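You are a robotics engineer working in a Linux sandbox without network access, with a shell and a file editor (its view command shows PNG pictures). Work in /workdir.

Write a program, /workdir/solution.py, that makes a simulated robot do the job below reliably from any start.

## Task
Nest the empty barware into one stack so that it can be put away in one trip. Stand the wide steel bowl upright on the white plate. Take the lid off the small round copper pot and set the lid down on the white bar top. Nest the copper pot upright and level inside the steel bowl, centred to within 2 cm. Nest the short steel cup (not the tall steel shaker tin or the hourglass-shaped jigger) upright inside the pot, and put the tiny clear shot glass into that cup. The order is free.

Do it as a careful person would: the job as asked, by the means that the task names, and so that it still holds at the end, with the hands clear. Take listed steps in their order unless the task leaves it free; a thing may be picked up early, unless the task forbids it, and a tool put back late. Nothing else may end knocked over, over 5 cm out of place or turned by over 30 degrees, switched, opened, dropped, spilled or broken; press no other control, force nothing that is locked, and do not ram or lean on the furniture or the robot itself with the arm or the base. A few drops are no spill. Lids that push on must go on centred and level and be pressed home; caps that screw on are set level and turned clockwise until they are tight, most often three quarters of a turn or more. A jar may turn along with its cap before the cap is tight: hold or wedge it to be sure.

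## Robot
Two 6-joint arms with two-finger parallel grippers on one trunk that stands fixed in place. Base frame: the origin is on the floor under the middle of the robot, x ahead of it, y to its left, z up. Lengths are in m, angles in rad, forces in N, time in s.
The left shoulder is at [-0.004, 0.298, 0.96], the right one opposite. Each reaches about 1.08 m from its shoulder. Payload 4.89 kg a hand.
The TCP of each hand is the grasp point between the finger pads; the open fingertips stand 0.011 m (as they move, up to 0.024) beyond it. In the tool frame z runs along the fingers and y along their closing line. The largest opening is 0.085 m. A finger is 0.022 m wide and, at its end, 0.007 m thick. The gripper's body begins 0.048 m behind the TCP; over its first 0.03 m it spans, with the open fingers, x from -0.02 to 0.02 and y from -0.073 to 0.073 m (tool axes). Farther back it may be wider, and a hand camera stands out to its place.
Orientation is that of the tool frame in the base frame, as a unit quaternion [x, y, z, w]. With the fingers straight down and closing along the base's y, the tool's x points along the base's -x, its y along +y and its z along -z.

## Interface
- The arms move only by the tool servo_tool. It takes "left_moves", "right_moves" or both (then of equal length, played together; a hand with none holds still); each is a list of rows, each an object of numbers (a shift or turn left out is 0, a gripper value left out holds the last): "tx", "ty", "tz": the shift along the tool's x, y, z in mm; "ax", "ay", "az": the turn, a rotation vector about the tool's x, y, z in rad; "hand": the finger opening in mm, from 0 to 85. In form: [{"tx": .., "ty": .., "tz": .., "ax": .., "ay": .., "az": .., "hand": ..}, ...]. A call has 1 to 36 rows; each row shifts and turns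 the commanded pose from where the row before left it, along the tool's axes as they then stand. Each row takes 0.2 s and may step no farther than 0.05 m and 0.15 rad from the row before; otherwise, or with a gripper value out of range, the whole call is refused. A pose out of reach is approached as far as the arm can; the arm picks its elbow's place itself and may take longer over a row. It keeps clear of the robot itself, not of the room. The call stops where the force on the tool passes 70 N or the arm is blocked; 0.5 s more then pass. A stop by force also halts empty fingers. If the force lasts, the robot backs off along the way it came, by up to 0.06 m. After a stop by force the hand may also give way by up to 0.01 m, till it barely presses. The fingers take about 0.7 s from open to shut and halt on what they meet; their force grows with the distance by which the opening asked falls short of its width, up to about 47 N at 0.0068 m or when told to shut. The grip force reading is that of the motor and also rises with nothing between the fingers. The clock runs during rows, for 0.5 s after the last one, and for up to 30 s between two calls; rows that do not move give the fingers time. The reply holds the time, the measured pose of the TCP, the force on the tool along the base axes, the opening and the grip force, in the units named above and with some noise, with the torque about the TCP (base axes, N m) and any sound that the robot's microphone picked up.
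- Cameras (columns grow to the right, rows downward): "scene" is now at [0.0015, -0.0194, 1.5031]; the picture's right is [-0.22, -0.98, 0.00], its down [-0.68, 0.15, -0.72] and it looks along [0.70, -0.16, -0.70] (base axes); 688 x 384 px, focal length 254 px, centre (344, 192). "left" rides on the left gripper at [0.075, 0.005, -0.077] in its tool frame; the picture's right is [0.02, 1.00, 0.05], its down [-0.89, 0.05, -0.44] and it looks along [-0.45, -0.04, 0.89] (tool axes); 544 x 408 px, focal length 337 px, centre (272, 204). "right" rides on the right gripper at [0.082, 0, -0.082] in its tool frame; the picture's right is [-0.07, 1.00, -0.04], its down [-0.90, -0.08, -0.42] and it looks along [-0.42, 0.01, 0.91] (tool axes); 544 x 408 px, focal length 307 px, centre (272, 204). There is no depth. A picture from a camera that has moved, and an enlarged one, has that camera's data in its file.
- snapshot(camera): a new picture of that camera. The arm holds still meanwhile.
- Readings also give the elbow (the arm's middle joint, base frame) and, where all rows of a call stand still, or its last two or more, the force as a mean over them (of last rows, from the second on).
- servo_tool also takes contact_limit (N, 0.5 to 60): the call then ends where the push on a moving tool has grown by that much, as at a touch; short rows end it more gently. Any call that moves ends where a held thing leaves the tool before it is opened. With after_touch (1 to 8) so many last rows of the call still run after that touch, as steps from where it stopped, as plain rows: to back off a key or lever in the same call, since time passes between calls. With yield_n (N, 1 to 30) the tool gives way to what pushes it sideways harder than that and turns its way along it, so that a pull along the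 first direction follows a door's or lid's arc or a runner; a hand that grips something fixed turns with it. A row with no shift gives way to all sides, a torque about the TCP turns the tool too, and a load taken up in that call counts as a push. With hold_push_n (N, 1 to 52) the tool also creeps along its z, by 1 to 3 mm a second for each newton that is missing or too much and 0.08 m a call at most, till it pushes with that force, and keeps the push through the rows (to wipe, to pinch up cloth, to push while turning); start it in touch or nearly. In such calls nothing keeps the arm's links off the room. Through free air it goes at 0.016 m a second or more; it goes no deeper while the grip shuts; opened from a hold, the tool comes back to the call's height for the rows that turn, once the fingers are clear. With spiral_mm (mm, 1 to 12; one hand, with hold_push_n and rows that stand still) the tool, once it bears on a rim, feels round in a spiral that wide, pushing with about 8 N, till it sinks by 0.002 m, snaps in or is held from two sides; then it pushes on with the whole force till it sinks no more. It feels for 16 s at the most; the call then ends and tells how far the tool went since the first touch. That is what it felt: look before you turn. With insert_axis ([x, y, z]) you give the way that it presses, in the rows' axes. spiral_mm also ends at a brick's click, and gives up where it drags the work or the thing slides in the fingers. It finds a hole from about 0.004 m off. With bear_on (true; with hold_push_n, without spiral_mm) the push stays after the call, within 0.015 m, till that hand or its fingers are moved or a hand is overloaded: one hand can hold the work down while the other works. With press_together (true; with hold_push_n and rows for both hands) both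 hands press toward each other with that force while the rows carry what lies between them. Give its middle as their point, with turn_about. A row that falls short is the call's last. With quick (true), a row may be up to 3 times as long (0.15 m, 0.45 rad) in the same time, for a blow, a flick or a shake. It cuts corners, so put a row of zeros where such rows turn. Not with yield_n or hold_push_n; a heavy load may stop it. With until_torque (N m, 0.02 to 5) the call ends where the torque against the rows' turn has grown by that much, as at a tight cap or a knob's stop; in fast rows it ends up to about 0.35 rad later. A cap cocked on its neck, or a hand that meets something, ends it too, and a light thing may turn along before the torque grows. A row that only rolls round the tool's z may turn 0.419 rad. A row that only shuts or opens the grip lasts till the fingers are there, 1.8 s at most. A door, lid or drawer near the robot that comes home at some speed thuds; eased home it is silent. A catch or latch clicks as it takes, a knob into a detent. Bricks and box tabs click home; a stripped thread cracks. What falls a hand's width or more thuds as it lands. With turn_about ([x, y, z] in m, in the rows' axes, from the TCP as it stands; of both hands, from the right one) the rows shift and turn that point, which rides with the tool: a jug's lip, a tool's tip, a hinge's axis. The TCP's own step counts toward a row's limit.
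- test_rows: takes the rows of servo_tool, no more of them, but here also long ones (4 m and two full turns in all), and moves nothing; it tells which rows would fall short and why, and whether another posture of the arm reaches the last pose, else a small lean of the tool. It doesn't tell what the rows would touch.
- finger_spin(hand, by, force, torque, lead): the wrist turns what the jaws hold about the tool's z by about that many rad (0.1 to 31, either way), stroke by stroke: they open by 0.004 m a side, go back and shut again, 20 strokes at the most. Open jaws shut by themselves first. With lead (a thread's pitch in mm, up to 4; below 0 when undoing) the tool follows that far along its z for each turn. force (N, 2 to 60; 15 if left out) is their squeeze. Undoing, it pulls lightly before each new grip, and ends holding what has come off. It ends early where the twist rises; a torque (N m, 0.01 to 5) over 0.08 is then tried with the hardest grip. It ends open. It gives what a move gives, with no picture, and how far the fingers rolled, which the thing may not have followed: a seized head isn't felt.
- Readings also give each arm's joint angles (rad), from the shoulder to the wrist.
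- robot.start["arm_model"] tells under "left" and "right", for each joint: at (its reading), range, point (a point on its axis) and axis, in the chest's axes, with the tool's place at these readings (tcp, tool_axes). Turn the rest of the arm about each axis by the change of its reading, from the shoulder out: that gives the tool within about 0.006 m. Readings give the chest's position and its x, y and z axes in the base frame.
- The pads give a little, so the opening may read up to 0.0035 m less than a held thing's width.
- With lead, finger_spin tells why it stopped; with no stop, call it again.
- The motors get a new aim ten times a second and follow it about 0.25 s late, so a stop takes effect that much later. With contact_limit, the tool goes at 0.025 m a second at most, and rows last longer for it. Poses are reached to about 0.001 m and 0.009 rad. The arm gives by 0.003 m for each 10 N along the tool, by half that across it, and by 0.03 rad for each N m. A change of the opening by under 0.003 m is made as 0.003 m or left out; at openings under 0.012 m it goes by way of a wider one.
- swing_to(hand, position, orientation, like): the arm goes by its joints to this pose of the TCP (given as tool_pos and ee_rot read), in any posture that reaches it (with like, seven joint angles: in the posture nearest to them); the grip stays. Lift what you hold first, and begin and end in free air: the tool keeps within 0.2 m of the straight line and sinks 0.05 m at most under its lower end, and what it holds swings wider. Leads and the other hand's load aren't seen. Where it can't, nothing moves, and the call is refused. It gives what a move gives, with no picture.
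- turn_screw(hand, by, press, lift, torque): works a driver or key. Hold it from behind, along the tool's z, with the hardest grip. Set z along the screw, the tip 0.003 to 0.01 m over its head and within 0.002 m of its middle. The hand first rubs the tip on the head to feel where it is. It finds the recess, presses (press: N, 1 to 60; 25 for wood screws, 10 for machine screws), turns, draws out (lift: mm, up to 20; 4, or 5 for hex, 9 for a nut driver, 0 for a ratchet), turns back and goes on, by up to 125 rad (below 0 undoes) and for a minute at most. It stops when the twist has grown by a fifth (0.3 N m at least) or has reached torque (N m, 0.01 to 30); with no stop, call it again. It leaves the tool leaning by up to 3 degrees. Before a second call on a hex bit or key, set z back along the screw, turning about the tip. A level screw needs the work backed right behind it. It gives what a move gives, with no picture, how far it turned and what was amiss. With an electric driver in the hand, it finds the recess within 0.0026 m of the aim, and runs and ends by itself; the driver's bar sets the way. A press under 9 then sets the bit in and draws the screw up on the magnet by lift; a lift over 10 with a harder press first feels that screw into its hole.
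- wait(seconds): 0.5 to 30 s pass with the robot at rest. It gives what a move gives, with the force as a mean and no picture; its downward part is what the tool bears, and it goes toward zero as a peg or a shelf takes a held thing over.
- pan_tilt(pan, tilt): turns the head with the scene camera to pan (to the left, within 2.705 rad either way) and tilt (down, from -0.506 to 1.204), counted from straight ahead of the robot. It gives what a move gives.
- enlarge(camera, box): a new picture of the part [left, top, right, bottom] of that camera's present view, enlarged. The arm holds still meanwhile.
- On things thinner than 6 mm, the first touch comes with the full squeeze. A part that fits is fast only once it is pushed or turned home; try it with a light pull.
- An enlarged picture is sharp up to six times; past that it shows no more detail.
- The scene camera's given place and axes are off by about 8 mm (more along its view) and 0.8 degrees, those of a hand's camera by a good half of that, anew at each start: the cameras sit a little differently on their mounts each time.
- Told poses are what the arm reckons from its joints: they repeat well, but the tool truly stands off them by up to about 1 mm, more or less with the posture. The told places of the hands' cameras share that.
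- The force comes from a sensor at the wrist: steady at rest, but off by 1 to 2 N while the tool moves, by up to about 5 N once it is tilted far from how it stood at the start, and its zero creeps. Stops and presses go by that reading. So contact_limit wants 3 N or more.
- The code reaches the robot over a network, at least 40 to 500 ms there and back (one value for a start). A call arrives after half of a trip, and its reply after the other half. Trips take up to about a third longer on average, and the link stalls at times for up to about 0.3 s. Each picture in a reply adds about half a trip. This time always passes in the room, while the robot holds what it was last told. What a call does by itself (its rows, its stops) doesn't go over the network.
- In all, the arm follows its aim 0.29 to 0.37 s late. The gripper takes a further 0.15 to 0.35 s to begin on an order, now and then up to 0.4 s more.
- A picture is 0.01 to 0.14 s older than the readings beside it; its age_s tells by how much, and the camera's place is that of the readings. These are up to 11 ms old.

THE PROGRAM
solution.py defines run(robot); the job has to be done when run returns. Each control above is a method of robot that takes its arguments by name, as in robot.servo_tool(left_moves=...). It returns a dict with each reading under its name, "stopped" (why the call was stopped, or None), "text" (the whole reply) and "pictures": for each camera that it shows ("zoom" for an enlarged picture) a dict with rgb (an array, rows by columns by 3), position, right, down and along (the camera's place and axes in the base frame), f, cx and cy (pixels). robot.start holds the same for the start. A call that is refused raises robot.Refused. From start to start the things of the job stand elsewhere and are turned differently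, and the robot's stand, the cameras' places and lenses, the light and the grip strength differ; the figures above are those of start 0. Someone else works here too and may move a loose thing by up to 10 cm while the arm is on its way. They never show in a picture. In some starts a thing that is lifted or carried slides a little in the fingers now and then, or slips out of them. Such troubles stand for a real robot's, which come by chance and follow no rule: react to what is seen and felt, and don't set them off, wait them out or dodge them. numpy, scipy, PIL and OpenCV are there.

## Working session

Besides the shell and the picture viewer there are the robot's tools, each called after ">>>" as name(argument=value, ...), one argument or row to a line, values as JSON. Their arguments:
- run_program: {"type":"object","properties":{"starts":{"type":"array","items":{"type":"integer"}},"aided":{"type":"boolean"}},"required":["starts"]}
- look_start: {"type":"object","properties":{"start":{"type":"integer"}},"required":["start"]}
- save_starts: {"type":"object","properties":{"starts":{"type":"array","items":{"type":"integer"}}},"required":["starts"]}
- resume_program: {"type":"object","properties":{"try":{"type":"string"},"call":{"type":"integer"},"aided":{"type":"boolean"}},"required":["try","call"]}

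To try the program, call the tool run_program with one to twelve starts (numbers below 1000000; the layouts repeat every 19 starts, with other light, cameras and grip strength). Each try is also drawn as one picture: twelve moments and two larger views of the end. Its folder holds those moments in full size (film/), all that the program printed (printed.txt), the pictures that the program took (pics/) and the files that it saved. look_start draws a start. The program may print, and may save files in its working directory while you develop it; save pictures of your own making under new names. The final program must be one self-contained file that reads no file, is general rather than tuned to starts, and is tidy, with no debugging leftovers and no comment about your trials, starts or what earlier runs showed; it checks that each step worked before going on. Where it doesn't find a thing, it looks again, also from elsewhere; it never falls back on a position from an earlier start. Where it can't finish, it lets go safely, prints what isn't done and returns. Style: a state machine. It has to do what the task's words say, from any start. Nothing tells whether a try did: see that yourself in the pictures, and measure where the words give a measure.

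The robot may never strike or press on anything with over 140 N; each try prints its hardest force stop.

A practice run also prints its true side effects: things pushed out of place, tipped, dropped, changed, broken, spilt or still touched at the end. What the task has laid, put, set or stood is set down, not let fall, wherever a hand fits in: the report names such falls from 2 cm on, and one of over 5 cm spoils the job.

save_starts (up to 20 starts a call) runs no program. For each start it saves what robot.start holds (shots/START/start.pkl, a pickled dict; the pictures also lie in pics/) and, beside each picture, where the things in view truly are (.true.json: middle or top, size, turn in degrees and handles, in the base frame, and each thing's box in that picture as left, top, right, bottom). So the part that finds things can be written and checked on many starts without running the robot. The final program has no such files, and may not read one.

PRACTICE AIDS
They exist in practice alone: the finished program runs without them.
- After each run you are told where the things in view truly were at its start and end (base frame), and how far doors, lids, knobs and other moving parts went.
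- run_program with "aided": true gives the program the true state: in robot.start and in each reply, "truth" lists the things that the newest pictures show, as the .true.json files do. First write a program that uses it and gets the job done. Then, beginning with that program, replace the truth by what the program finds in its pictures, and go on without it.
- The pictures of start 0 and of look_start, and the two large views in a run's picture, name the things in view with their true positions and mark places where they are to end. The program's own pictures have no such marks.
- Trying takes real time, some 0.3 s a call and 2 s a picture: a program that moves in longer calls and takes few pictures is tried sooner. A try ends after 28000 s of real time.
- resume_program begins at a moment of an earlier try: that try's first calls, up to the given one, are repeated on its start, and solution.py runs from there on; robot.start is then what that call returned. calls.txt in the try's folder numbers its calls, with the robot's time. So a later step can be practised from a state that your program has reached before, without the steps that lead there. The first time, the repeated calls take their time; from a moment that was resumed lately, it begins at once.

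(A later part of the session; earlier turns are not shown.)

```bash
cd /workdir && cat dev/src/p3_vision.py dev/src/p4_bar.py
```

```text
# ---------------------------------------------------------------- pictures

class Mount:
    """How a camera sits off its told place: a shift and a turn in its own axes."""

    def __init__(self, shift, angle):
        self.error = np.zeros(6)
        self.spread = np.array([shift, shift, 2 * shift, angle, angle, angle])


class View:
    """One picture with its edges; `covers` are sets of points whose hulls hide the scene."""

    def __init__(self, picture, mount, covers=()):
        self.told_place, self.told_axes = camera_pose(picture)
        self.mount = mount
        self.f = picture['f']
        self.middle = np.array([picture['cx'], picture['cy']]) - 0.5
        self.image = cv2.GaussianBlur(np.asarray(picture['rgb'], np.float32), (0, 0), 1.0)
        self.clear = self.outside(covers)
        colours = self.image[::3, ::3].reshape(-1, 3)
        self.white = np.median(colours[colours.sum(1) >= np.percentile(colours.sum(1), 78)], 0) + 1
        self.find_edges()

    def pose(self):
        error = self.mount.error
        return self.told_place + self.told_axes @ error[:3], self.told_axes @ cv2.Rodrigues(error[3:])[0]

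    def project(self, points):
        place, axes = self.pose()
        local = (points - place) @ axes
        return self.middle + self.f * local[..., :2] / np.maximum(local[..., 2:], 1e-3), local[..., 2]

    def outside(self, covers):
        """The mask of the pixels that the hulls of these sets of points leave free."""
        mask = np.ones(self.image.shape[:2], np.uint8)
        for points in covers:
            pixels, depth = self.project(points)
            if depth.min() > 0.005:
                cv2.fillConvexPoly(mask, cv2.convexHull(pixels.astype(np.int32)), 0)
        return mask

    def lookup(self, image, points):
        """The image's values where the points show; zero outside the picture."""
        pixels, depth = self.project(points)
        u, v = np.moveaxis(np.rint(pixels).astype(int), -1, 0)
        rows, columns = self.clear.shape
        values = image[np.clip(v, 0, rows - 1), np.clip(u, 0, columns - 1)]
        values[(depth < 0.01) | (u < 2) | (u >= columns - 2) | (v < 2) | (v >= rows - 2)] = 0
        return values

    def pixel(self, point):
        """What a pixel spans at that point."""
        return norm(point - self.told_place) / self.f

    def find_edges(self):
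        """Each edge pixel becomes a ray and the normal of the plane through the camera and the edge."""
        layers = self.image @ np.float32([[0.33, 0.4], [0.34, -0.2], [0.33, -0.2]])
        du, dv = (cv2.Scharr(layers, cv2.CV_32F, *order) / 32 for order in ((1, 0), (0, 1)))
        steeper = np.hypot(du, dv).argmax(-1)[..., None]
        du, dv = (np.take_along_axis(d, steeper, -1)[..., 0] for d in (du, dv))
        self.slope = np.hypot(du, dv)
        grain = np.percentile(np.append(self.slope[layers[..., 0] < 245], 0), 15)
        faint = np.clip(2.5 * grain, 1.0, 3.0)
        edges = cv2.Canny((du * 64).astype(np.int16), (dv * 64).astype(np.int16),
                          64 * faint, 115 * faint, L2gradient=True)
        v, u = np.nonzero(np.pad((edges * self.clear)[3:-3, 3:-3], 3))
        normal = unit(np.stack([du[v, u], dv[v, u]], 1))
        before, at, after = (ndimage.map_coordinates(self.slope, [v + k * normal[:, 1], u + k * normal[:, 0]], order=1)
                             for k in (-1, 0, 1))
        peak = np.clip(0.5 * (before - after) / np.minimum(before - 2 * at + after, -1e-6), -0.6, 0.6)
        xy = (np.stack([u, v], 1) + peak[:, None] * normal - self.middle) / self.f
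        self.rays = unit(np.c_[xy, np.ones(len(xy))])
        self.normals = unit(np.c_[normal, -(normal * xy).sum(1)])
        self.strength = at / (at + 2 * faint)

    def trace(self, piece, slack=0.0):
        """Edges along the piece's outline: outline index, weight, gap, and in camera axes its way and point."""
        place, axes = self.pose()
        points, tangents = piece.outline(place)
        points = (points - place) @ axes
        band = 0.0022 + 1.2 * self.pixel(piece.centre) + slack
        sights, distance = unit(points), norm(points)
        toward = unit(sights.mean(0))
        cone = np.arccos(min((sights @ toward).min(), 1)) + band / distance.min()
        edge = np.nonzero(self.rays @ toward > np.cos(cone))[0]
        index = (self.rays[edge] @ sights.T).argmax(1)
        miss = (self.rays[edge] - sights[index]) * distance[index, None]
        near = norm(miss) < band + 0.06 * piece.radius
        edge, index = edge[near], index[near]
        across = unit(np.cross(points, tangents @ axes))[index]
        gap = (miss[near] * across).sum(1)
        askew = 1 - (across * self.normals[edge]).sum(1) ** 2
        weight = self.strength[edge] * np.clip(1 - (gap / band) ** 2, 0, 1) ** 2 * np.clip(1 - askew / 0.1, 0, 1)
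        return index, weight, gap, across, points[index]

    def support(self, piece, slack=0.0):
        """The share of the piece's outline that edges bear out."""
        seen = self.lookup(self.clear, piece.outline(self.pose()[0])[0]) > 0
        if seen.mean() < 0.2:
            return 0.0
        index, weight, *_ = self.trace(piece, slack)
        best = np.zeros(len(seen))
        np.maximum.at(best, index, weight)
        return np.minimum(best / 0.55, 1)[seen].sum() / max(seen.sum(), 0.55 * len(seen))

    def colours(self, piece):
        """Samples of what shows inside the rim, as shares of white."""
        points = piece.centre + piece.radius * np.concatenate([part * piece.spokes(16) for part in (0.35, 0.6, 0.8)])
        return self.lookup(self.image, points[self.lookup(self.clear, points) > 0]) / self.white

    def colour_suits(self, piece):
        """Whether the inside of the rim looks like that kind of piece when it is empty."""
        colour = self.colours(piece)
        if not len(colour):
            return False
        copper = ((colour[:, 0] - colour[:, 1]) / (colour.sum(1) + 0.15) > 0.09).mean()
        tinted = (tint(colour) > 0.12).mean()
        dark, dim = ((colour.mean(1) < level).mean() for level in (0.45, 0.68))
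        return {PLATE: tinted < 0.3 and dark < 0.25, BOWL: tinted < 0.3 and dim > 0.2, LID: copper > 0.5,
                CUP: tinted < 0.3 and dark > 0.2, GLASS: tinted < 0.5 and dark < 0.4}[piece.kind]

    def plain(self):
        """Per pixel: 0 hidden, 1 busy, 2 in a wide even area, 3 in such an area that is white."""
        colour = self.image / self.white
        grey = colour.mean(-1)
        detail = np.abs(grey - cv2.medianBlur(np.clip(grey * 180, 0, 255).astype(np.uint8), 11) / 180)
        busy = (self.slope > 0.018 * self.white.mean()) | (detail > 0.035) | (tint(colour) > 0.055) | (grey < 0.55)
        busy = cv2.morphologyEx(busy.astype(np.uint8), cv2.MORPH_OPEN, np.ones((2, 2), np.uint8))
        areas, _ = ndimage.label(cv2.morphologyEx(busy, cv2.MORPH_CLOSE, disc(9)) == 0)
        size = np.bincount(areas.ravel())
        shade = np.bincount(areas.ravel(), grey.ravel()) / np.maximum(size, 1)
        code = np.where(size > 4000, 2 + (shade > 0.8), 1).astype(np.uint8)
        code[0] = 1
        return cv2.erode(code[areas], disc(2)) * self.clear

    def news(self, before, covers):
        """Per pixel: 0 hidden, 1 as in an earlier view from the same place, 2 among edges that this one lacked."""
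        marks = Pose(*self.pose()).points(np.array(list(product((-0.2, 0.2), (-0.2, 0.2), (0.55,)))))
        warp = cv2.getPerspectiveTransform(*(np.float32(view.project(marks)[0]) for view in (before, self)))
        old, new = (view.slope / view.white.mean() for view in (before, self))
        old = cv2.warpPerspective(cv2.dilate(old, disc(2)), warp, new.shape[::-1], borderValue=1)
        fresh = cv2.dilate((new > 0.012 + 1.5 * old).astype(np.uint8), disc(8))
        return (1 + fresh) * self.clear * cv2.erode(self.outside(covers), disc(14))


def tint(colour):
    return np.ptp(colour, axis=-1) / (colour.sum(-1) + 0.4)


def camera_pose(picture):
    axes = np.array([picture[key] for key in ('right', 'down', 'along')], float).T
    return np.array(picture['position'], float), Rotation.from_matrix(axes).as_matrix()


# ---------------------------------------------------------------- fitting pieces to pictures

# How far a piece is likely to be off a guess: level, in height, in radius, in tilt.
SLID = (0.02, 0.0003, 0.0002, 0.003)
ASKEW = (0.02, 0.01, 0.0002, 0.1)
ENOUGH = 0.22  # evidence from one good view
SURE = 0.6     # more than one view can give


def evidence(views, piece):
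    """How well the views agree on the piece; chance edges bear out about half an outline."""
    return sum(max(view.support(piece) - 0.5, 0) for view in views)


def hollow(views, piece):
    """Whether a copper rim has the dark inner wall of the open pot in it, rather than the lid."""
    reds = [view.colours(piece)[:, 0] for view in views if view.support(piece) > 0.6]
    return np.percentile(np.concatenate(reds + [[1]]), 20) < 0.28


def fit(sightings, slacks, freedom, mounts=()):
    """Move each (piece, views) onto its edges, within shrinking slacks; the given mounts are corrected too.

    freedom is how far a piece is likely to be off: level, in height, in radius, in tilt.
    """
    pieces = [piece for piece, _ in sightings]
    first_mount = 7 * len(pieces)
    spread = np.concatenate([np.repeat(freedom, (2, 1, 1, 3))] * len(pieces) + [m.spread for m in mounts])
    total = np.concatenate([np.zeros(first_mount)] + [m.error for m in mounts])
    for slack in slacks:
        stiffness, pull = np.diag(1 / spread ** 2), total / spread ** 2
        for number, piece in enumerate(pieces):
            for view in sightings[number][1]:
                index, weight, gap, across, points = view.trace(piece, slack)
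                if len(index) < 5:
                    continue
                weight = weight / (np.bincount(index, weight)[index] + 0.3) / (0.0015 + view.pixel(piece.centre)) ** 2
                place, axes = view.pose()
                way, spoke = across @ axes.T, points @ axes.T + place - piece.centre
                slopes = -np.hstack([way, (way * unit(spoke)).sum(1)[:, None], np.cross(spoke, way)])
                columns = 7 * number + np.arange(7)
                if view.mount in mounts:
                    slopes = np.hstack([slopes, across, np.cross(points, across)])
                    columns = np.r_[columns, first_mount + 6 * mounts.index(view.mount) + np.arange(6)]
                stiffness[np.ix_(columns, columns)] += slopes.T @ (slopes * weight[:, None])
                pull[columns] += slopes.T @ (gap * weight)
        step = -np.linalg.solve(stiffness, pull)
        total += step
        pieces = [Piece(p.kind, p.centre + d[:3], p.radius + d[3], cv2.Rodrigues(d[4:])[0] @ p.axis)
                  for p, d in zip(pieces, step[:first_mount].reshape(-1, 7))]
        for mount, error in zip(mounts, total[first_mount:].reshape(-1, 6)):
            mount.error = error.copy()
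    return pieces


def likely_places(views, guess, span, most):
    """Copies of the guess, shifted level by up to span, to where most edges vote for its circles."""
    cell = 0.001 + 0.025 * guess.radius + 0.001 * guess.lying
    half = int(span / cell)
    votes = np.zeros((2 * half + 1) ** 2)
    for view in views:
        place, axes = view.pose()
        rays, normals = view.rays @ axes.T, view.normals @ axes.T
        outward = unit(normals - np.outer(normals @ guess.axis, guess.axis))
        for (centre, radius), scale in product(guess.circles()[:1 + guess.lying], (-1.04, -0.96, 0.96, 1.04)):
            spot = centre + scale * radius * outward
            distance = (spot[:, 2] - place[2]) / np.minimum(rays[:, 2], -1e-3)
            cells = np.rint((place + distance[:, None] * rays - spot)[:, :2] / cell).astype(int)
            inside = (np.abs(cells) <= half).all(1)
            np.add.at(votes, (cells[inside] + half) @ [2 * half + 1, 1],
                      (view.strength ** 2 * distance / view.f)[inside])
    votes = votes.reshape(2 * half + 1, -1).astype(np.float32)
    votes = cv2.GaussianBlur(votes, (0, 0), 1.6) - cv2.GaussianBlur(votes, (0, 0), 5)
    i, j = np.nonzero((votes == cv2.dilate(votes, np.ones((5, 5)))) & (votes > 0))
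    return [guess.shifted([(i[k] - half) * cell, (j[k] - half) * cell, 0]) for k in np.argsort(-votes[i, j])[:most]]


def first_sightings(views, guess):
    """(view, piece) for each view that shows the piece, found view by view as the mounts are still unknown."""
    hits = []
    for view in views:
        for piece in likely_places([view], guess, 0.75, 6):
            piece, = fit([(piece, [view])], guess.radius * np.array([0.1, 0.06, 0.03, 0, 0]),
                         (0.02, 1e-5, 0.1 * guess.radius, 1e-5))
            support = view.support(piece)
            if support > 0.68 and abs(piece.radius / guess.radius - 1) < 0.12 and view.colour_suits(piece):
                hits.append((support - 0.55, view, piece))
    hits.sort(key=lambda hit: hit[0])
    groups = [{hit[1]: hit for hit in hits if hit[2].apart(seed) < 0.04}.values() for _, _, seed in hits]
    best = max(groups, key=lambda group: sum(hit[0] for hit in group), default=())
    return [hit[1:] for hit in best] if len(best) >= 2 else []


def reconcile(groups, mounts):
    """One piece for each group of sightings, with the mounts' errors set so that the sightings agree."""
    owner = [number for number, group in enumerate(groups) for _ in group]
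    views, sighted = zip(*[sighting for group in groups for sighting in group])
    camera = [mounts.index(view.mount) for view in views]
    places, axes = np.array([v.told_place for v in views]), np.array([v.told_axes.T for v in views])
    seen = np.array([(piece.centre - view.pose()[0]) @ view.pose()[1] for view, piece in zip(views, sighted)])
    size = np.array([piece.radius for piece in sighted]) / norm(seen)
    spread = np.array([mount.spread for mount in mounts])

    def unpack(x):
        return x[:spread.size].reshape(-1, 6) * spread, x[spread.size:].reshape(-1, 4) / 100

    def misfit(x, tolerance):
        errors, rims = unpack(x)
        errors, rims = errors[camera], rims[owner]
        local = apply(turn(-errors[:, 3:]), apply(axes, rims[:, :3] - places) - errors[:, :3])
        miss = np.c_[local - unit(seen) * norm(local)[:, None], size * norm(local) - rims[:, 3]] / 0.0012
        excess = (norm(miss)[:, None] / tolerance) ** 2 + 1e-9
        return np.r_[(miss * np.sqrt(np.log1p(excess) / excess)).ravel(), x[:spread.size]]

    rims = [np.median([np.r_[piece.centre, piece.radius] for _, piece in group], 0) for group in groups]
    x = np.r_[np.zeros(spread.size), 100 * np.ravel(rims)]
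    for tolerance in (8, 2):
        x = least_squares(misfit, x, args=(tolerance,), max_nfev=30).x
    errors, rims = unpack(x)
    for mount, error in zip(mounts, errors):
        mount.error = error
    return [Piece(group[0][1].kind, rim[:3], rim[3]) for group, rim in zip(groups, rims)]


def find_all(views, mounts):
    """All pieces as they stand at first, with the mounts corrected on the way; None if one isn't seen."""
    levels = {PLATE: 0, BOWL: 0, CUP: 0, GLASS: 0, LID: POT.height + LID_SEAT - LID.height}
    groups = [first_sightings(views, Piece.standing(kind, WORK_MIDDLE, WORK_MIDDLE[2] + level))
              for kind, level in levels.items()]
    if not all(groups):
        return None
    sightings = [(piece, [view for view in views if view.support(piece) > 0.5]) for piece in reconcile(groups, mounts)]
    pieces = {piece.kind: piece for piece in fit(sightings, [0] * 5, (0.05, 0.05, 0.02, 1e-5), mounts)}
    if min(evidence(views, piece) for piece in pieces.values()) < 0.5:
        return None
    lid = pieces[LID]
    pieces[POT] = Piece(POT, lid.centre - LID_SEAT * UP, POT.radius * lid.radius / LID.radius)
    return pieces


def refine(views, piece, freedom):
    """The piece fitted to the views that show it, and the evidence for it."""
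    for slacks in ((0.004, 0.003, 0.002), (0.001, 0, 0)):
        showing = [view for view in views if view.support(piece, slacks[0]) > 0.4]
        piece, = fit([(piece, showing)], slacks, freedom)
    return piece, evidence(views, piece)


def search(views, guesses, span, freedom):
    """The likeliest (piece, evidence) for several poses, each tried within span of its place."""
    places = [piece for guess in guesses for piece in likely_places(views, guess, span, 4)]
    places.sort(key=lambda piece: -sum(max(view.support(piece, 0.002) - 0.4, 0) for view in views))
    return [refine(views, piece, freedom) for piece in places[:12]]


# ---------------------------------------------------------------- what stands on the bar

class Bar:
    """The bar top, the pieces as last seen, and a height map of everything else."""

    CELL = 0.01
    CORNER = np.array([0.30, -0.95, 0.0])
    CELLS = (110, 190, 50)
    TALLEST = 34  # cells; a tall bottle

    def __init__(self, pieces, views):
        self.pieces, self.views = pieces, views
        self.level = np.mean([pieces[kind].centre[2] - kind.height * pieces[kind].radius / kind.radius
                              for kind in (PLATE, BOWL, POT, CUP)])
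        self.corner = self.CORNER + self.level * UP
        self.chart(views)

    def chart(self, views):
        """Carve the space above the bar: it is empty wherever views look through it onto an even background."""
        cells = np.moveaxis(np.indices(self.CELLS[:2] + (self.TALLEST,)), 0, -1) * self.CELL + self.corner
        self.ground = cells[:, :, 0]
        codes = np.array([view.lookup(view.plain(), cells) for view in views])
        seen, empty, white = (codes > 0).sum(0), (codes > 1).sum(0), (codes[..., 0] > 2).sum(0)

        bare = cv2.morphologyEx((white > 0.6 * seen[..., 0]).astype(np.uint8), cv2.MORPH_OPEN, disc(2))
        patches, _ = ndimage.label(bare)
        bare &= np.isin(patches, patches[self.near_pieces(0.08)])
        top = cv2.fillConvexPoly(np.zeros_like(bare), cv2.convexHull(cv2.findNonZero(bare)), 1) > 0
        behind_edge = np.cumsum(ndimage.maximum_filter1d(top, 21, axis=1), 0) > 2

        solid = (empty <= 0.19 * seen) & (behind_edge & ~self.near_pieces(0.025))[..., None]
        heights = 3 * solid[..., :3].any(-1).astype(np.uint8)
        for layer in range(3, self.TALLEST):
            heights[solid[..., layer] & (heights >= 0.6 * layer)] = layer + 1  # bridges the clear part of a bottle
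        heights[self.near_pieces(0.06) & (heights < 8)] = 0  # what the pieces hide and shade
        self.heights = cv2.morphologyEx(heights, cv2.MORPH_CLOSE, disc(2))
        above = np.arange(self.CELLS[2]) - self.heights[..., None]
        self.distance = (ndimage.distance_transform_edt(above >= 0) + 0.3 * np.minimum(above, 0)) * self.CELL
        self.room = ndimage.distance_transform_edt(top & (self.heights == 0)) * self.CELL

    def near_pieces(self, margin):
        """The cells of the bar top under the pieces and within the margin of them."""
        return self.gap_to_pieces(self.ground, self.pieces) < margin

    def gap_to_pieces(self, points, kinds):
        """Distance from points to these pieces, each taken as upright cylinders that stand on the bar."""
        gap = np.ones(points.shape[:-1])
        for piece in (self.pieces[kind] for kind in kinds):
            above = points[..., 2] - piece.hull()[:, 2].max() - piece.kind.knob
            for centre, radius in piece.circles()[:1 + piece.lying]:
                beside = np.hypot(points[..., 0] - centre[0], points[..., 1] - centre[1]) - radius
                gap = np.minimum(gap, np.maximum(beside, above))
        return gap

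    def clearance(self, centres, radii, but=()):
        """The least gap between each set of spheres and the bar with all that stands on it, but for some pieces."""
        cells = np.clip(np.rint((centres - self.corner) / self.CELL).astype(int), 0, np.array(self.CELLS) - 1)
        gap = np.minimum(self.distance[tuple(np.moveaxis(cells, -1, 0))] - self.CELL / 2, centres[..., 2] - self.level)
        return (np.minimum(gap, self.gap_to_pieces(centres, set(self.pieces) - set(but))) - radii).min(-1)

    def free_spots(self, piece, count=40):
        """Bare places near a piece where it could stand, as (piece, cost), the best first."""
        gap = np.minimum(self.room, self.gap_to_pieces(self.ground, set(self.pieces) - {piece.kind})) - piece.radius
        cost = 15 * norm((self.ground - piece.middle)[..., :2]) + (np.maximum(0.085 - gap, 0) / 0.025) ** 2
        spots, cost = self.ground[::3, ::3].reshape(-1, 3), np.where(gap > 0.015, cost, 1e3)[::3, ::3].ravel()
        return [(replace(Piece.standing(piece.kind, spots[i], self.level), radius=piece.radius), cost[i])
                for i in np.argsort(cost)[:count]]

    def nest(self, kind):
        """A piece as it stands when it is nested in the one before it in the stack."""
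        below = STACK[:STACK.index(kind)]
        piece = Piece.standing(kind, self.pieces[below[-1]].centre, self.level + sum(k.floor for k in below))
        return replace(piece, radius=self.pieces[kind].radius)

    def company(self, piece):
        """The kinds of the pieces that stand in, on or under this one, and its own."""
        return {piece.kind} | {kind for kind, other in self.pieces.items() if other.apart(piece) < 0.03}

    def headroom(self, piece):
        """By how much a piece must rise to be carried clear of the bar and of the pieces under and around it."""
        tops = [other.hull()[:, 2].max() for kind, other in self.pieces.items()
                if kind is not piece.kind and other.apart(piece) < other.radius + piece.radius]
        return max(max(tops, default=self.level) + piece.kind.lift - piece.hull()[:, 2].min(), 0)

    def in_place(self, kind):
        piece = self.pieces[kind]
        if kind is LID:
            return (min(piece.apart(self.pieces[other]) - other.radius for other in STACK) > piece.radius
                    and piece.centre[2] < self.level + 0.03)
        off = piece.centre - self.nest(kind).centre
        aside, above, askew = (0.025, 0.015, 0.6) if kind is GLASS else (0.017, 0.007, 0.09)
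        return norm(off[:2]) < aside and abs(off[2]) < above and piece.axis[2] > np.cos(askew)

    def out_of_reach(self, kind):
        """Whether a piece sits where no finger fits beside its wall."""
        piece, cup = self.pieces[kind], self.pieces[CUP]
        return kind in (POT, GLASS) and CUP in self.company(piece) and piece.centre[2] < cup.centre[2] - 0.02

    def was_bare(self, piece):
        """Whether nothing but the pieces stood at this piece's place when the bar was charted."""
        under = norm((self.ground - piece.middle)[..., :2]) < max(piece.radius, 0.03)
        return under.any() and (self.room[under] > 0).mean() > 0.6

    def put(self, piece, whole_stack=False):
        """Note a piece's new place; what is nested in it has gone along, and the covered pot with its lid."""
        last = self.pieces[piece.kind]
        if piece.kind is LID:
            riders = [POT] * int(min(piece.centre[2], last.centre[2]) > self.level + POT.height)
        else:
            riders = STACK if whole_stack else STACK[STACK.index(piece.kind):]
        for kind in self.company(last).intersection(riders):
            self.pieces[kind] = self.pieces[kind].shifted((piece.centre - last.centre) * (1, 1, 0))
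        self.pieces[piece.kind] = piece

    def find_again(self, views, kind, freedom):
        """A piece at or near its last place and standing as it did, or None."""
        last = self.pieces[kind]
        found = [refine(views, last, freedom)]
        if found[0][1] < SURE:
            found += [(piece, proof - 0.05) for piece, proof in search(views, [last], 0.15, freedom)
                      if piece.apart(last) < 0.02 or (self.was_bare(piece) and proof > SURE)]
        piece, proof = max(found, key=lambda candidate: candidate[1])
        return piece if proof > ENOUGH else None

    def find_stray(self, views, kind, place):
        """A piece that stands, lies or is propped up anyhow around a place, or None."""
        upright = [Piece.standing(kind, place, self.level + raised) for raised in (0, 0.014, POT.height)]
        propped = [guess for height, tilt in product(np.arange(0.035, 0.18, 0.02), (0.3, 0.6, 0.95, 1.3, 1.7))
                   for guess in Piece.tilted(kind, place, self.level + height, tilt)[::2]]
        best, most = None, SURE
        for guesses in (upright, Piece.on_its_side(kind, place, self.level), propped):
            for piece, proof in search(views, guesses, 0.2, ASKEW):
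                if (proof > most and (self.was_bare(piece) or evidence(self.views, piece) < SURE)
                        and (kind not in (LID, POT) or hollow(views, piece) == (kind is POT))):
                    best, most = piece, proof
            if most > 2 * SURE:
                break
        return best

    def disturbed_place(self, views, kind, searched):
        """Where a new survey shows something that is neither in the first one nor a known piece; else the stack."""
        covers = [piece.hull() for other, piece in self.pieces.items() if other is not kind]
        codes = np.array([view.lookup(view.news(before, covers), self.ground + 0.025 * UP)
                          for view, before in zip(views, self.views)])
        share = cv2.blur((codes == 2).sum(0) / ((codes > 0).sum(0) + 2), (3, 3))
        for place in searched:
            share[norm((self.ground - place)[..., :2]) < 0.08] /= 2
        return self.ground.reshape(-1, 3)[share.argmax()] if share.max() > 0.42 else self.pieces[PLATE].centre
```

```bash
cd /workdir && cat dev/src/p5_plan.py
```

```text
# ---------------------------------------------------------------- planning

CRUISE = 0.40  # height of the empty hand's TCP above the bar; it clears a tall bottle
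HOVER = 0.03   # gap between the fingertips and a piece while the hand takes aim
REGRIP_COST = 8
HOPELESS = 120  # cost of a plan that is out of reach or leads through something


@dataclass
class Plan:
    """How one arm takes a piece and where it stands it."""
    arm: Arm
    hold: Pose      # the tool in the frame of the piece's rim
    opening: float
    spins: tuple    # turn of the hold about the piece's axis where it is taken and where it is put
    goal: Piece
    into: Kind = None  # what it is nested in; None on the bare bar top

    def tool(self, piece, end):
        return Pose(piece.centre, piece.frame @ turn(UP, self.spins[end])) @ self.hold

    def inward(self, piece):
        """The direction in which the open fingers go onto the piece."""
        return -UP if piece.kind is LID else self.tool(piece, 0).axes[:, 2]

    def hover(self, piece):
        """The pose from which they do so."""
        depth = 2 * piece.radius + 0.01 if piece.lying else piece.kind.bite
        return self.arm.within_reach(self.tool(piece, 0).shifted(-(depth + HOVER) * self.inward(piece)), np.zeros(3))[0]

    def rest_pose(self):
        """The tool's pose as it sets the piece down; in the cup, the glass stands aside for the outer finger."""
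        pose = self.tool(self.goal, 1)
        return pose.shifted(-0.0095 * (self.into is CUP) * unit((pose.place - self.goal.centre) * (1, 1, 0)))

    def held(self, pose):
        """The piece in the hand when that is at this pose."""
        axes = pose.axes @ self.hold.axes.T
        return replace(self.goal, centre=pose.place - axes @ self.hold.place, axis=axes[:, 2])

    @property
    def pivot(self):
        return load_middle(self.goal.kind, self.hold)

    def column(self, pose, start, end):
        """Poses within reach that lead from one height above the pose to another."""
        heights = np.linspace(start, end, int(abs(end - start) / 0.04) + 2)[1:]
        return list(self.arm.within_reach(pose.raised(heights), self.pivot)[0])


def load_middle(kind, hold):
    return (-kind.height / 2 * UP - hold.place) @ hold.axes


def holds(piece):
    """Ways to hold a piece, as (tool pose in the frame of its rim, opening, cost).

    A lying piece is held aslant, so that the hand is above it both before and after it is righted.
    """
    kind = piece.kind
    slant = 0.75 * piece.lying
    leans = slant + np.array((-0.3, -0.15, 0, 0.15, 0.3) if piece.lying else (0, 0.15, 0.3, 0.45))
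    for lean, roll in product(leans, (0, np.pi)):
        cost = 20 * (lean - slant) ** 2
        axes = attitude(0, lean, roll)
        if kind is LID:
            yield Pose((kind.knob - kind.bite) * UP - fingertip(0.013) * axes[:, 2], axes), kind.opening, cost
        elif piece.lying and 2 * piece.radius < WIDEST:  # across the body, palm off the rim, fingertips off the bar
            depth = min((0.039 - piece.radius * np.sin(lean)) / np.cos(lean), 0.025)
            place = np.array([min(piece.radius - 0.028, 0), 0, -depth])
            yield Pose(place, axes), min(2 * piece.radius + 0.025, WIDEST), cost
        else:  # by the wall, with the finger links off the rim
            depth = min(kind.bite, 0.033 - 0.02 * np.tan(lean)) - fingertip(0.005)
            for sideways in {lean, -lean}:
                axes = turn([-1, 0, 0], kind.flare) @ attitude(0, sideways, roll)
                yield Pose([0, piece.radius - kind.inset, 0] + depth * axes[:, 2], axes), kind.opening, cost


def crowding(gap):
    """The cost of passing something by this gap."""
    return (np.maximum(0.04 - gap, 0) / 0.015) ** 2 + (np.maximum(0.02 - gap, 0) / 0.005) ** 2


def strain(arm, bar, piece, hold):
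    """The cost of each way to stand over a piece with this hold, the way down to it included."""
    pose = Pose(piece.centre, piece.frame @ turn(UP, SPINS)) @ hold
    spare = arm.posture(pose)[0]
    column, tip = arm.within_reach(pose.raised([[0], [0.05], [0.11], [0.19], [0.27]]), load_middle(piece.kind, hold))
    gap = bar.clearance(*arm.spheres(column), but=bar.company(piece)).min(0)
    roll = np.abs(np.unwrap(arm.posture(column)[2], axis=0)).max(0)
    return (crowding(gap) + 0.2 * roll + 100 * (roll > 2.75) + 4 * tip[2]
            + 2000 * np.maximum(arm.SLACK - spare, 0) + 30 * np.maximum(0.025 - spare, 0))


def best_plan(bar, takes, goals, into):
    """The cheapest (plan, cost) out of takes, as (cost of each spin, arm, hold, opening), and goals, as (piece, cost)."""
    plan, best = None, np.inf
    for (take, arm, hold, opening), (goal, cost) in product(sorted(takes, key=lambda take: take[0].min()), goals):
        if take.min() + cost < best:
            twist = 0.3 * (1 - np.cos(SPINS[:, None] - SPINS)) if len(take) > 1 else 0
            total = cost + take[:, None] + strain(arm, bar, goal, hold) + twist
            if total.min() < best:
                spins = SPINS[list(divmod(total.argmin(), len(SPINS)))]
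                plan, best = Plan(arm, hold, opening, tuple(spins), goal, into), total.min()
    return plan, best


def ways_to_take(arms, bar, piece, missed=()):
    """The takes of a piece; those that are like a pose in which it was missed cost more."""
    takes = []
    for hold, opening, cost in holds(piece):
        cost = cost + 1000 * piece.lying * np.sin(SPINS) ** 2  # on a lying piece the fingers close level
        for pose in missed:
            unlike = ((piece.frame @ turn(UP, SPINS) @ hold.axes - pose.axes) ** 2).sum((1, 2))
            cost = cost + 3 * np.exp(-4 * unlike)
        takes += [(cost + strain(arm, bar, piece, hold), arm, hold, opening) for arm in arms]
    return takes


def plan_move(arms, bar, piece, missed):
    """The next (plan, cost) for a piece: into the stack, or onto the bar top to be left, righted or taken anew there."""
    takes = ways_to_take(arms, bar, piece, missed)
    if piece.kind is LID or piece.lying:
        return best_plan(bar, takes, bar.free_spots(piece), None)
    nest, into = [(bar.nest(piece.kind), 0)], STACK[STACK.index(piece.kind) - 1]
    plan, best = best_plan(bar, takes, nest, into)
    for spot, cost in bar.free_spots(piece, 240)[::3]:
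        if cost + REGRIP_COST < best:
            first, cost = best_plan(bar, takes, [(spot, cost + REGRIP_COST)], None)
            if cost < best:
                cost += best_plan(bar, ways_to_take(arms, bar, spot), nest, into)[1]
            if cost < best:
                plan, best = first, cost
    return plan, best


def replan_goal(plan, bar, goals, into):
    """A plan to a new goal for a piece that is already in the hand."""
    return best_plan(bar, [(np.zeros(1), plan.arm, plan.hold, plan.opening)], goals, into)[0]


def plan_look(arms, bar, cameras, point, sight):
    """The arm and pose that best let a hand's camera look down on a point; sight turns that view off the vertical."""
    options = []
    for arm, slant, distance in product(arms, (0, 0.2), (0.26, 0.34, 0.44)):
        camera = cameras[arm.side]
        axes = sight @ turn(UP, SPINS) @ turn([1, 0, 0], np.pi + slant) @ camera.axes.T
        poses = Pose(point + distance * sight @ UP - apply(axes, camera.place), axes)
        poses, tip = arm.within_reach(poses, camera.place)
        spare, _, roll, *_ = arm.posture(poses)
        gap = np.minimum(bar.clearance(*arm.spheres(poses)), bar.clearance(poses.place[:, None], 0.055))
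        cost = (crowding(gap - 0.01) + 8 * tip + 2 * slant + 8 * distance + 2 * norm(poses.place - arm.pose.place)
                + 0.2 * np.abs(roll) + 100 * ((np.abs(roll) > 2.6) | (spare < 0)))
        options.append((cost.min(), arm, poses[cost.argmin()]))
    return min(options, key=lambda option: option[0])[1:]


def cheapest_path(cost, start, end):
    """The cells on the cheapest way through a grid of costs."""
    number = np.arange(cost.size).reshape(cost.shape)
    padded = np.pad(number, 1, constant_values=-1)
    edges = []
    for step in list(product(range(3), repeat=3))[:13]:
        other = padded[tuple(slice(s, s + n) for s, n in zip(step, cost.shape))]
        a, b = number[other >= 0], other[other >= 0]
        edges.append((norm(np.array(step) - 1) * (cost.flat[a] + cost.flat[b]), a, b))
    weight, a, b = map(np.concatenate, zip(*edges))
    graph = sparse.csr_matrix((weight, (a, b)), (cost.size, cost.size))
    _, toward_end = dijkstra(graph, directed=False, indices=number[end], return_predecessors=True)
    path = [number[start]]
    while toward_end[path[-1]] >= 0:
        path.append(toward_end[path[-1]])
    return np.unravel_index(path, cost.shape)


def route(plan, bar, start, end):
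    """Poses that carry the held piece from start to end, around tall things and no higher than it must go."""
    arm, kind, cell = plan.arm, plan.goal.kind, 0.02
    first, last = (pose.points(plan.pivot[None])[0] for pose in (start, end))

    def carried(middles):
        gone, left = norm((middles - first)[..., :2]), norm((middles - last)[..., :2])
        axes = arm.swing(start, end, gone / (gone + left + 1e-9))
        return arm.within_reach(Pose(middles - apply(axes, plan.pivot), axes), plan.pivot)

    way = (last - first) * (1, 1, 0)
    steps = max(int(norm(way) / cell), 6)
    beyond = cell * np.arange(1, 6)
    along = np.r_[-beyond[::-1], np.linspace(0, norm(way), steps + 1), norm(way) + beyond]
    aside = cell * np.arange(-12, 13)
    lowest = min(first[2], last[2], bar.level + kind.lift + kind.height / 2)
    levels = np.arange(lowest, bar.level + CRUISE + 0.04, cell)
    ends = [np.abs(levels - middle[2]).argmin() for middle in (first, last)]
    levels[ends] = first[2], last[2]
    grid = (first * (1, 1, 0) + along[:, None, None, None] * unit(way)
            + aside[:, None, None] * np.cross(UP, unit(way)) + levels[:, None] * UP)

    poses, tip = carried(grid)
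    load = (plan.held(start).hull() - start.place) @ start.axes
    gap = np.minimum(bar.clearance(*arm.spheres(poses), but=[kind]),
                     bar.clearance(poses.points(load), min(kind.lift - 0.035, 0), but=[kind]))
    cost = (1 + 20 * (levels - lowest) + 3 * tip + 4 * crowding(gap + 0.005)
            + 2000 * np.maximum(-arm.posture(poses)[0], 0))
    path = grid[cheapest_path(cost, (len(beyond), len(aside) // 2, ends[0]),
                              (len(beyond) + steps, len(aside) // 2, ends[1]))]
    path[1:-1] = (path[:-2] + 2 * path[1:-1] + path[2:]) / 4
    return [start, *carried(path[1:-1])[0], end]
```

```bash
cd /workdir && cat dev/src/p6_job.py
```

```text
# ---------------------------------------------------------------- looking

# Poses of the left hand (place, yaw, lean, roll), all above the height of a tall bottle; the right one mirrors them.
REST = ((0.45, 0.40, 1.40), -0.6, 0.15, 0)
ROUND = (((0.45, 0.38, 1.42), 0, 0.15, 0), ((0.70, 0.55, 1.34), 0, 0.25, -1.57), ((0.70, 0.48, 1.33), -1.3, 0.6, -0.2),
         ((0.62, 0.17, 1.33), 0, 0.1, 0), ((0.70, 0.19, 1.34), 0, 0.35, 1.57), ((0.84, 0.35, 1.33), 0, 0.6, 2.6), REST)
SIDE_SIGHTS = ((0.3, -0.3, 0), (-0.3, -0.3, 0))  # turns of a line of sight off the vertical, as rotation vectors


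class Eyes:
    """The three cameras."""

    def __init__(self, robot, arms):
        self.robot = robot
        self.arms = {arm.side: arm for arm in arms}
        self.mounts = {'scene': Mount(0.008, 0.014), 'left': Mount(0.004, 0.008), 'right': Mount(0.004, 0.008)}
        self.whole = dict(robot.start['pictures'])  # a whole picture of each camera, for its lens
        self.shift = np.zeros(3)  # of the hands' round
        self.on_tool = {}
        for side, arm in self.arms.items():
            (place, axes), tool = camera_pose(self.whole[side]), arm.pose
            self.on_tool[side] = Pose((place - tool.place) @ tool.axes, tool.axes.T @ axes)

    def view(self, camera, box=None, load=None):
        """A new view, enlarged if a box is given, with the arms and their load masked."""
        if box is None:
            picture = self.robot.snapshot(camera=camera)['pictures'][camera]
        else:
            picture = self.robot.enlarge(camera=camera, box=[int(edge) for edge in box])['pictures']['zoom']
        covers = [] if load is None else [load.hull()]
        for side, arm in self.arms.items():
            fingers, limbs = arm.covers()
            covers += fingers if side == camera else fingers + limbs
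        return View(picture, self.mounts[camera], covers)

    def box(self, camera, pixel, half_height):
        """A box of the picture's shape that lies in the picture, as near as may be around the pixel."""
        size = np.array(self.whole[camera]['rgb'].shape[1::-1])
        half = size * np.clip(half_height / size[1], 1 / 12, 1 / 2)
        middle = np.clip(pixel, half, size - half)
        return None if half[1] > 0.4 * size[1] else np.r_[middle - half, middle + half]

    def close_ups(self, point, reach, load=None):
        """Views of the surroundings of a point from every camera that faces it."""
        views = []
        for camera, lens in self.whole.items():
            eye = Pose(*camera_pose(lens)) if camera == 'scene' else self.arms[camera].pose @ self.on_tool[camera]
            x, y, depth = (point - eye.place) @ eye.axes
            middle = np.array([lens['cx'], lens['cy']])
            if depth > 0.02 and (lens['f'] * (np.abs([x, y]) - 0.05) / depth < middle).all():
                box = self.box(camera, middle + lens['f'] * np.array([x, y]) / depth, lens['f'] * reach / depth)
                views.append(self.view(camera, box, load))
        return views

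    def survey(self):
        """Views of the whole bar from the head and from a round of places of both hands."""
        views = []
        for stop in ROUND:
            poses = {arm: arm.mirrored(*stop).shifted(self.shift) for arm in self.arms.values()}
            play({arm: arm.rows(arm.way(pose, 0), 0.045) + [{'hand': 1000 * WIDEST}] for arm, pose in poses.items()})
            if not views:
                self.robot.pan_tilt(pan=0, tilt=0.55)
                lens = self.whole['scene'] = self.robot.snapshot(camera='scene')['pictures']['scene']
                views += [self.view('scene', self.box('scene', (lens['cx'] + side * lens['f'], lens['cy']), 0.335 * lens['f']))
                          for side in (-0.48, 0.48)]
            views += [self.view(side) for side in self.arms]
        return views


# ---------------------------------------------------------------- the job

class State(Enum):
    SURVEY = auto()    # find the pieces, the bar top and what else stands on it
    CHOOSE = auto()    # pick the next piece that is out of place and plan its move
    APPROACH = auto()  # bring the open hand above it
    AIM = auto()       # look until it is seen to stand still under the fingers
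    GRASP = auto()
    CARRY = auto()
    ALIGN = auto()     # look whether what it goes into is still below it
    LOWER = auto()
    RELEASE = auto()
    VERIFY = auto()    # look where it has come to stand
    SEARCH = auto()    # look from several sides for a piece that isn't as expected
    SWEEP = auto()     # look over the whole bar for the next place to search
    INSPECT = auto()   # with the hands clear, look at everything once more
    GIVE_UP = auto()
    DONE = auto()


STEPS = {BOWL: 'stand the steel bowl on the plate', LID: 'set the lid down on the bar top',
         POT: 'nest the copper pot in the bowl', CUP: 'nest the steel cup in the pot',
         GLASS: 'put the shot glass into the cup'}
PATIENCE = {State.SURVEY: 3, State.APPROACH: 9, State.AIM: 24, State.CARRY: 12, State.ALIGN: 14,
            State.SEARCH: 9, State.SWEEP: 4, State.INSPECT: 4}  # visits to a state for the sake of one piece


class Job:
    """The state machine: each state is a method that returns the next state."""

    def __init__(self, robot):
        self.robot = robot
        readings = dict(robot.start)
        self.arms = [Arm(robot, side, readings) for side in ('left', 'right')]
        self.eyes = Eyes(robot, self.arms)
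        self.bar = None
        self.kind = None     # the piece that is being worked on
        self.missing = None  # the piece to search for
        self.places = []     # where it has been searched for, and last where it is to be
        self.plan = None
        self.holding = False
        self.seen = set()    # the pieces that were found when they were last looked for
        self.fallen = set()  # those that slipped and haven't been set down by hand since
        self.missed = {kind: [] for kind in STEPS}  # tool poses in which a grasp came to nothing
        self.visits = Counter()

    def run(self):
        state = State.SURVEY
        while state is not State.DONE:
            self.visits[state, self.kind] += 1
            if self.visits[state, self.kind] > PATIENCE.get(state, 30):
                state = State.GIVE_UP
            try:
                state = getattr(self, state.name.lower())()
            except Exception as error:  # a refused call, or anything else: never stop with a piece in the air
                print(f'Stopped in {state.name}: {error!r}')
                state = State.DONE if state is State.GIVE_UP else State.GIVE_UP
        undone = [step for kind, step in STEPS.items() if kind not in self.seen or not self.bar.in_place(kind)]
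        print('Not done: ' + '; '.join(undone) if undone else 'The barware is nested.')

    # ---- states

    def survey(self):
        views = self.eyes.survey()
        pieces = find_all(views, list(self.eyes.mounts.values()))
        if pieces is None:
            self.eyes.shift += (-0.04, 0, 0.01)
            return State.SURVEY
        self.bar = Bar(pieces, views)
        self.seen = set(pieces)
        return State.CHOOSE

    def choose(self):
        self.kind = next((kind for kind in STEPS if self.wanting(kind)), None)
        if self.kind is None:
            return State.INSPECT
        self.plan, cost = plan_move(self.arms, self.bar, self.piece, self.missed[self.kind])
        if cost > HOPELESS or self.bar.out_of_reach(self.kind):
            print(f'There is no safe way to move the {self.kind.name}.')
            return State.GIVE_UP
        return State.APPROACH

    def approach(self):
        arm = self.plan.arm
        self.rest([other for other in self.arms if other is not arm])
        if self.travel(arm, self.plan.hover(self.piece), self.plan.opening):
            return self.lost(self.kind)
        return State.AIM

    def aim(self):
        moved = self.locate(self.kind, ASKEW if self.piece.axis[2] < 0.995 else SLID)
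        if moved is None:
            return self.lost(self.kind)
        if moved > 0.015:
            return State.CHOOSE
        if moved > 0.003:
            self.plan.arm.move([self.plan.hover(self.piece)])
            return State.AIM
        return State.GRASP

    def grasp(self):
        arm, piece = self.plan.arm, self.piece
        pose, ahead = self.plan.tool(piece, 0), self.plan.inward(piece)
        if self.kind is LID:  # the knob is so low that the fingertips feel for the dome first
            arm.move([pose.shifted(0.012 * ahead)], 0.003, contact_limit=3)
            arm.move([arm.pose.raised(0.0015)])
        else:
            arm.move([pose], 0.005, contact_limit=5)
        if (pose.place - arm.pose.place) @ ahead < 0.006:
            arm.grip(0)
            least, most = (0.028, 0.084) if piece.lying else (0.008, 0.018) if self.kind is LID else (0.0015, 0.009)
            self.holding = least < arm.width < most and not self.has_far_wall()
        if not self.holding:
            self.missed[self.kind].append(pose)
        return State.CARRY if self.holding else State.RELEASE

    def carry(self):
        plan, arm = self.plan, self.plan.arm
        start = plan.column(arm.pose, 0, self.bar.headroom(plan.held(arm.pose)))[-1]
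        end = plan.column(plan.rest_pose(), 0, self.bar.headroom(plan.goal))[-1]
        stopped = arm.move(route(plan, self.bar, start, end), 0.028)
        if self.dropped(stopped):
            return self.lost(self.kind)
        return State.CARRY if stopped else State.ALIGN

    def align(self):
        if self.plan.into is None:
            return State.LOWER
        moved = self.locate(self.plan.into, SLID)
        if moved is None:
            self.lost(self.plan.into)
            return self.put_aside()
        if moved > 0.004:
            self.plan = replan_goal(self.plan, self.bar, [(self.bar.nest(self.kind), 0)], self.plan.into)
            return State.CARRY
        self.plan.goal = self.bar.nest(self.kind)
        return State.LOWER

    def lower(self):
        plan, arm = self.plan, self.plan.arm
        pose = plan.rest_pose()
        # The hand can't follow the glass to the bottom of the cup: its knuckles meet the rim a little before.
        expected = 0.018 if plan.into is CUP else 0.0
        height = entry = self.bar.headroom(plan.goal)
        for _ in range(4):  # a touch too high up counts only once it repeats
            stopped = arm.move(plan.column(pose, height, -0.025), 0.004, contact_limit=4)
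            if self.dropped(stopped):
                return self.lost(self.kind)
            before, height = height, arm.pose.place[2] - pose.place[2]
            if height < expected + 0.003 or before - height < 0.002:
                break
        if height < max(expected, self.kind.bite) + 0.012 or plan.into is None:
            return State.RELEASE
        arm.move(plan.column(pose, height, entry))
        return State.ALIGN if self.visits[State.LOWER, self.kind] % 2 else self.put_aside()

    def release(self):
        plan, arm = self.plan, self.plan.arm
        opening = plan.opening
        if self.holding:
            self.bar.put(plan.goal)
            self.fallen.discard(self.kind)
            if plan.into:  # no wider than it takes to come off the slanted wall, as the next wall is near
                opening = 0.0115 + 2 * abs(self.kind.flare) * self.kind.bite
        arm.grip(opening)
        self.holding = False
        self.withdraw(arm)
        return State.VERIFY

    def verify(self):
        sunk = self.bar.out_of_reach(self.kind)
        if sunk:
            self.look_down_on(self.piece.centre)
        if self.locate(self.kind, SLID if sunk else ASKEW) is None:
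            return self.lost(self.kind)
        return State.SEARCH if self.missing else State.CHOOSE

    def search(self):
        point = np.r_[self.places[-1][:2], self.bar.level + 0.06]
        views = [self.eyes.view(self.look_down_on(point, sight).side) for sight in SIDE_SIGHTS]
        self.look_down_on(point)
        piece = self.bar.find_stray(views + self.eyes.close_ups(point, 0.2), self.missing, point)
        if piece is None:
            return State.SWEEP
        self.bar.put(piece)
        self.seen.add(self.missing)
        self.missing = None
        return State.CHOOSE

    def sweep(self):
        self.rest(self.arms)
        self.places.append(self.bar.disturbed_place(self.eyes.survey(), self.missing, self.places[1:]))
        return State.SEARCH

    def inspect(self):
        self.rest(self.arms)
        for kinds in (STACK[:-1], (LID,)):
            views = self.eyes.close_ups(self.bar.pieces[kinds[-1]].middle, 0.18)
            for kind in kinds:
                if self.locate(kind, SLID, views=views) is None:
                    return self.lost(kind)
        return State.DONE if all(map(self.bar.in_place, STEPS)) else State.CHOOSE

    def give_up(self):
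        if self.holding:
            arm = self.plan.arm
            self.put_aside()
            if self.carry() is State.ALIGN:
                self.lower()
            else:
                arm.move([arm.pose.raised(self.bar.level + 0.03 - arm.pose.place[2])], 0.004, contact_limit=4)
            self.release()
        self.rest(self.arms)
        return State.DONE

    # ---- what the states share

    @property
    def piece(self):
        return self.bar.pieces[self.kind]

    def wanting(self, kind):
        """Whether a piece is yet to be moved; one that merely fell into its place is set down properly if it can be."""
        retake = kind in self.fallen and len(self.missed[kind]) < 3 and not self.bar.out_of_reach(kind)
        return retake or not self.bar.in_place(kind)

    def locate(self, kind, freedom, views=None):
        """Look for a piece near its last place; returns how far it has moved, or None if it isn't there."""
        last = self.bar.pieces[kind]
        load = self.plan.held(self.plan.arm.pose) if self.holding else None
        views = views or self.eyes.close_ups(last.centre, last.radius + 0.1, load)
        piece = self.bar.find_again(views, kind, freedom)
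        if piece is None:
            return None
        self.bar.put(piece, whole_stack=self.holding)
        return max(norm(new[0] - old[0]) for new, old in zip(piece.circles(), last.circles()))

    def lost(self, kind):
        self.seen.discard(kind)
        self.missing, self.places = kind, [self.bar.pieces[kind].middle]
        return State.SEARCH

    def has_far_wall(self):
        """Whether a pinched piece is on the wrong side of the fingers, as when it was moved while they came down."""
        piece = self.piece
        if piece.lying or piece.kind is LID:
            return False
        pinch = self.plan.arm.pose.points(np.array([[0, 0, fingertip(0) - piece.kind.bite]]))[0]
        views = self.eyes.close_ups(pinch, 2 * piece.radius + 0.04)
        mirrored = search(views, [piece.shifted(2 * (pinch - piece.centre) * (1, 1, 0))], 0.6 * piece.radius, SLID)
        return max((proof for _, proof in mirrored), default=0) > refine(views, piece, SLID)[1] + 0.15

    def dropped(self, stopped):
        """Whether the piece has left the fingers; if so, where that happened is noted."""
        if self.plan.arm.width > 0.001 and 'left the tool' not in (stopped or ''):
            return False
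        print(f'The {self.kind.name} slipped from the fingers.')
        self.bar.put(Piece.standing(self.kind, self.plan.held(self.plan.arm.pose).middle, self.bar.level))
        self.fallen.add(self.kind)
        self.holding = False
        return True

    def put_aside(self):
        """Send the held piece to a bare spot instead of its goal."""
        here = self.plan.held(self.plan.arm.pose)
        self.plan = replan_goal(self.plan, self.bar, self.bar.free_spots(here), None)
        return State.CARRY

    def withdraw(self, arm):
        """Draw the open fingers off the piece."""
        pose, plan = arm.pose, self.plan
        if plan.opening > 0.05:
            arm.move([pose.shifted(-0.04 * pose.axes[:, 2]), pose.shifted(0.03 * UP - 0.08 * pose.axes[:, 2])], 0.02)
        else:
            arm.move(plan.column(pose, 0, 0.04 + HOVER), 0.02)

    def travel(self, arm, goal, opening):
        return arm.move(arm.way(goal, (self.bar.level if self.bar else WORK_MIDDLE[2]) + CRUISE), opening=opening)

    def rest(self, arms):
        for arm in arms:
            if norm(arm.pose.place - arm.mirrored(*REST).place) > 0.01:
                self.travel(arm, arm.mirrored(*REST), WIDEST)

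    def look_down_on(self, point, sight=(0, 0, 0)):
        """Bring a hand's camera above a point; returns its arm."""
        arm, pose = plan_look(self.arms, self.bar, self.eyes.on_tool, point, turn(sight))
        self.rest([other for other in self.arms if other is not arm])
        self.travel(arm, pose, WIDEST)
        return arm


def run(robot):
    Job(robot).run()
```

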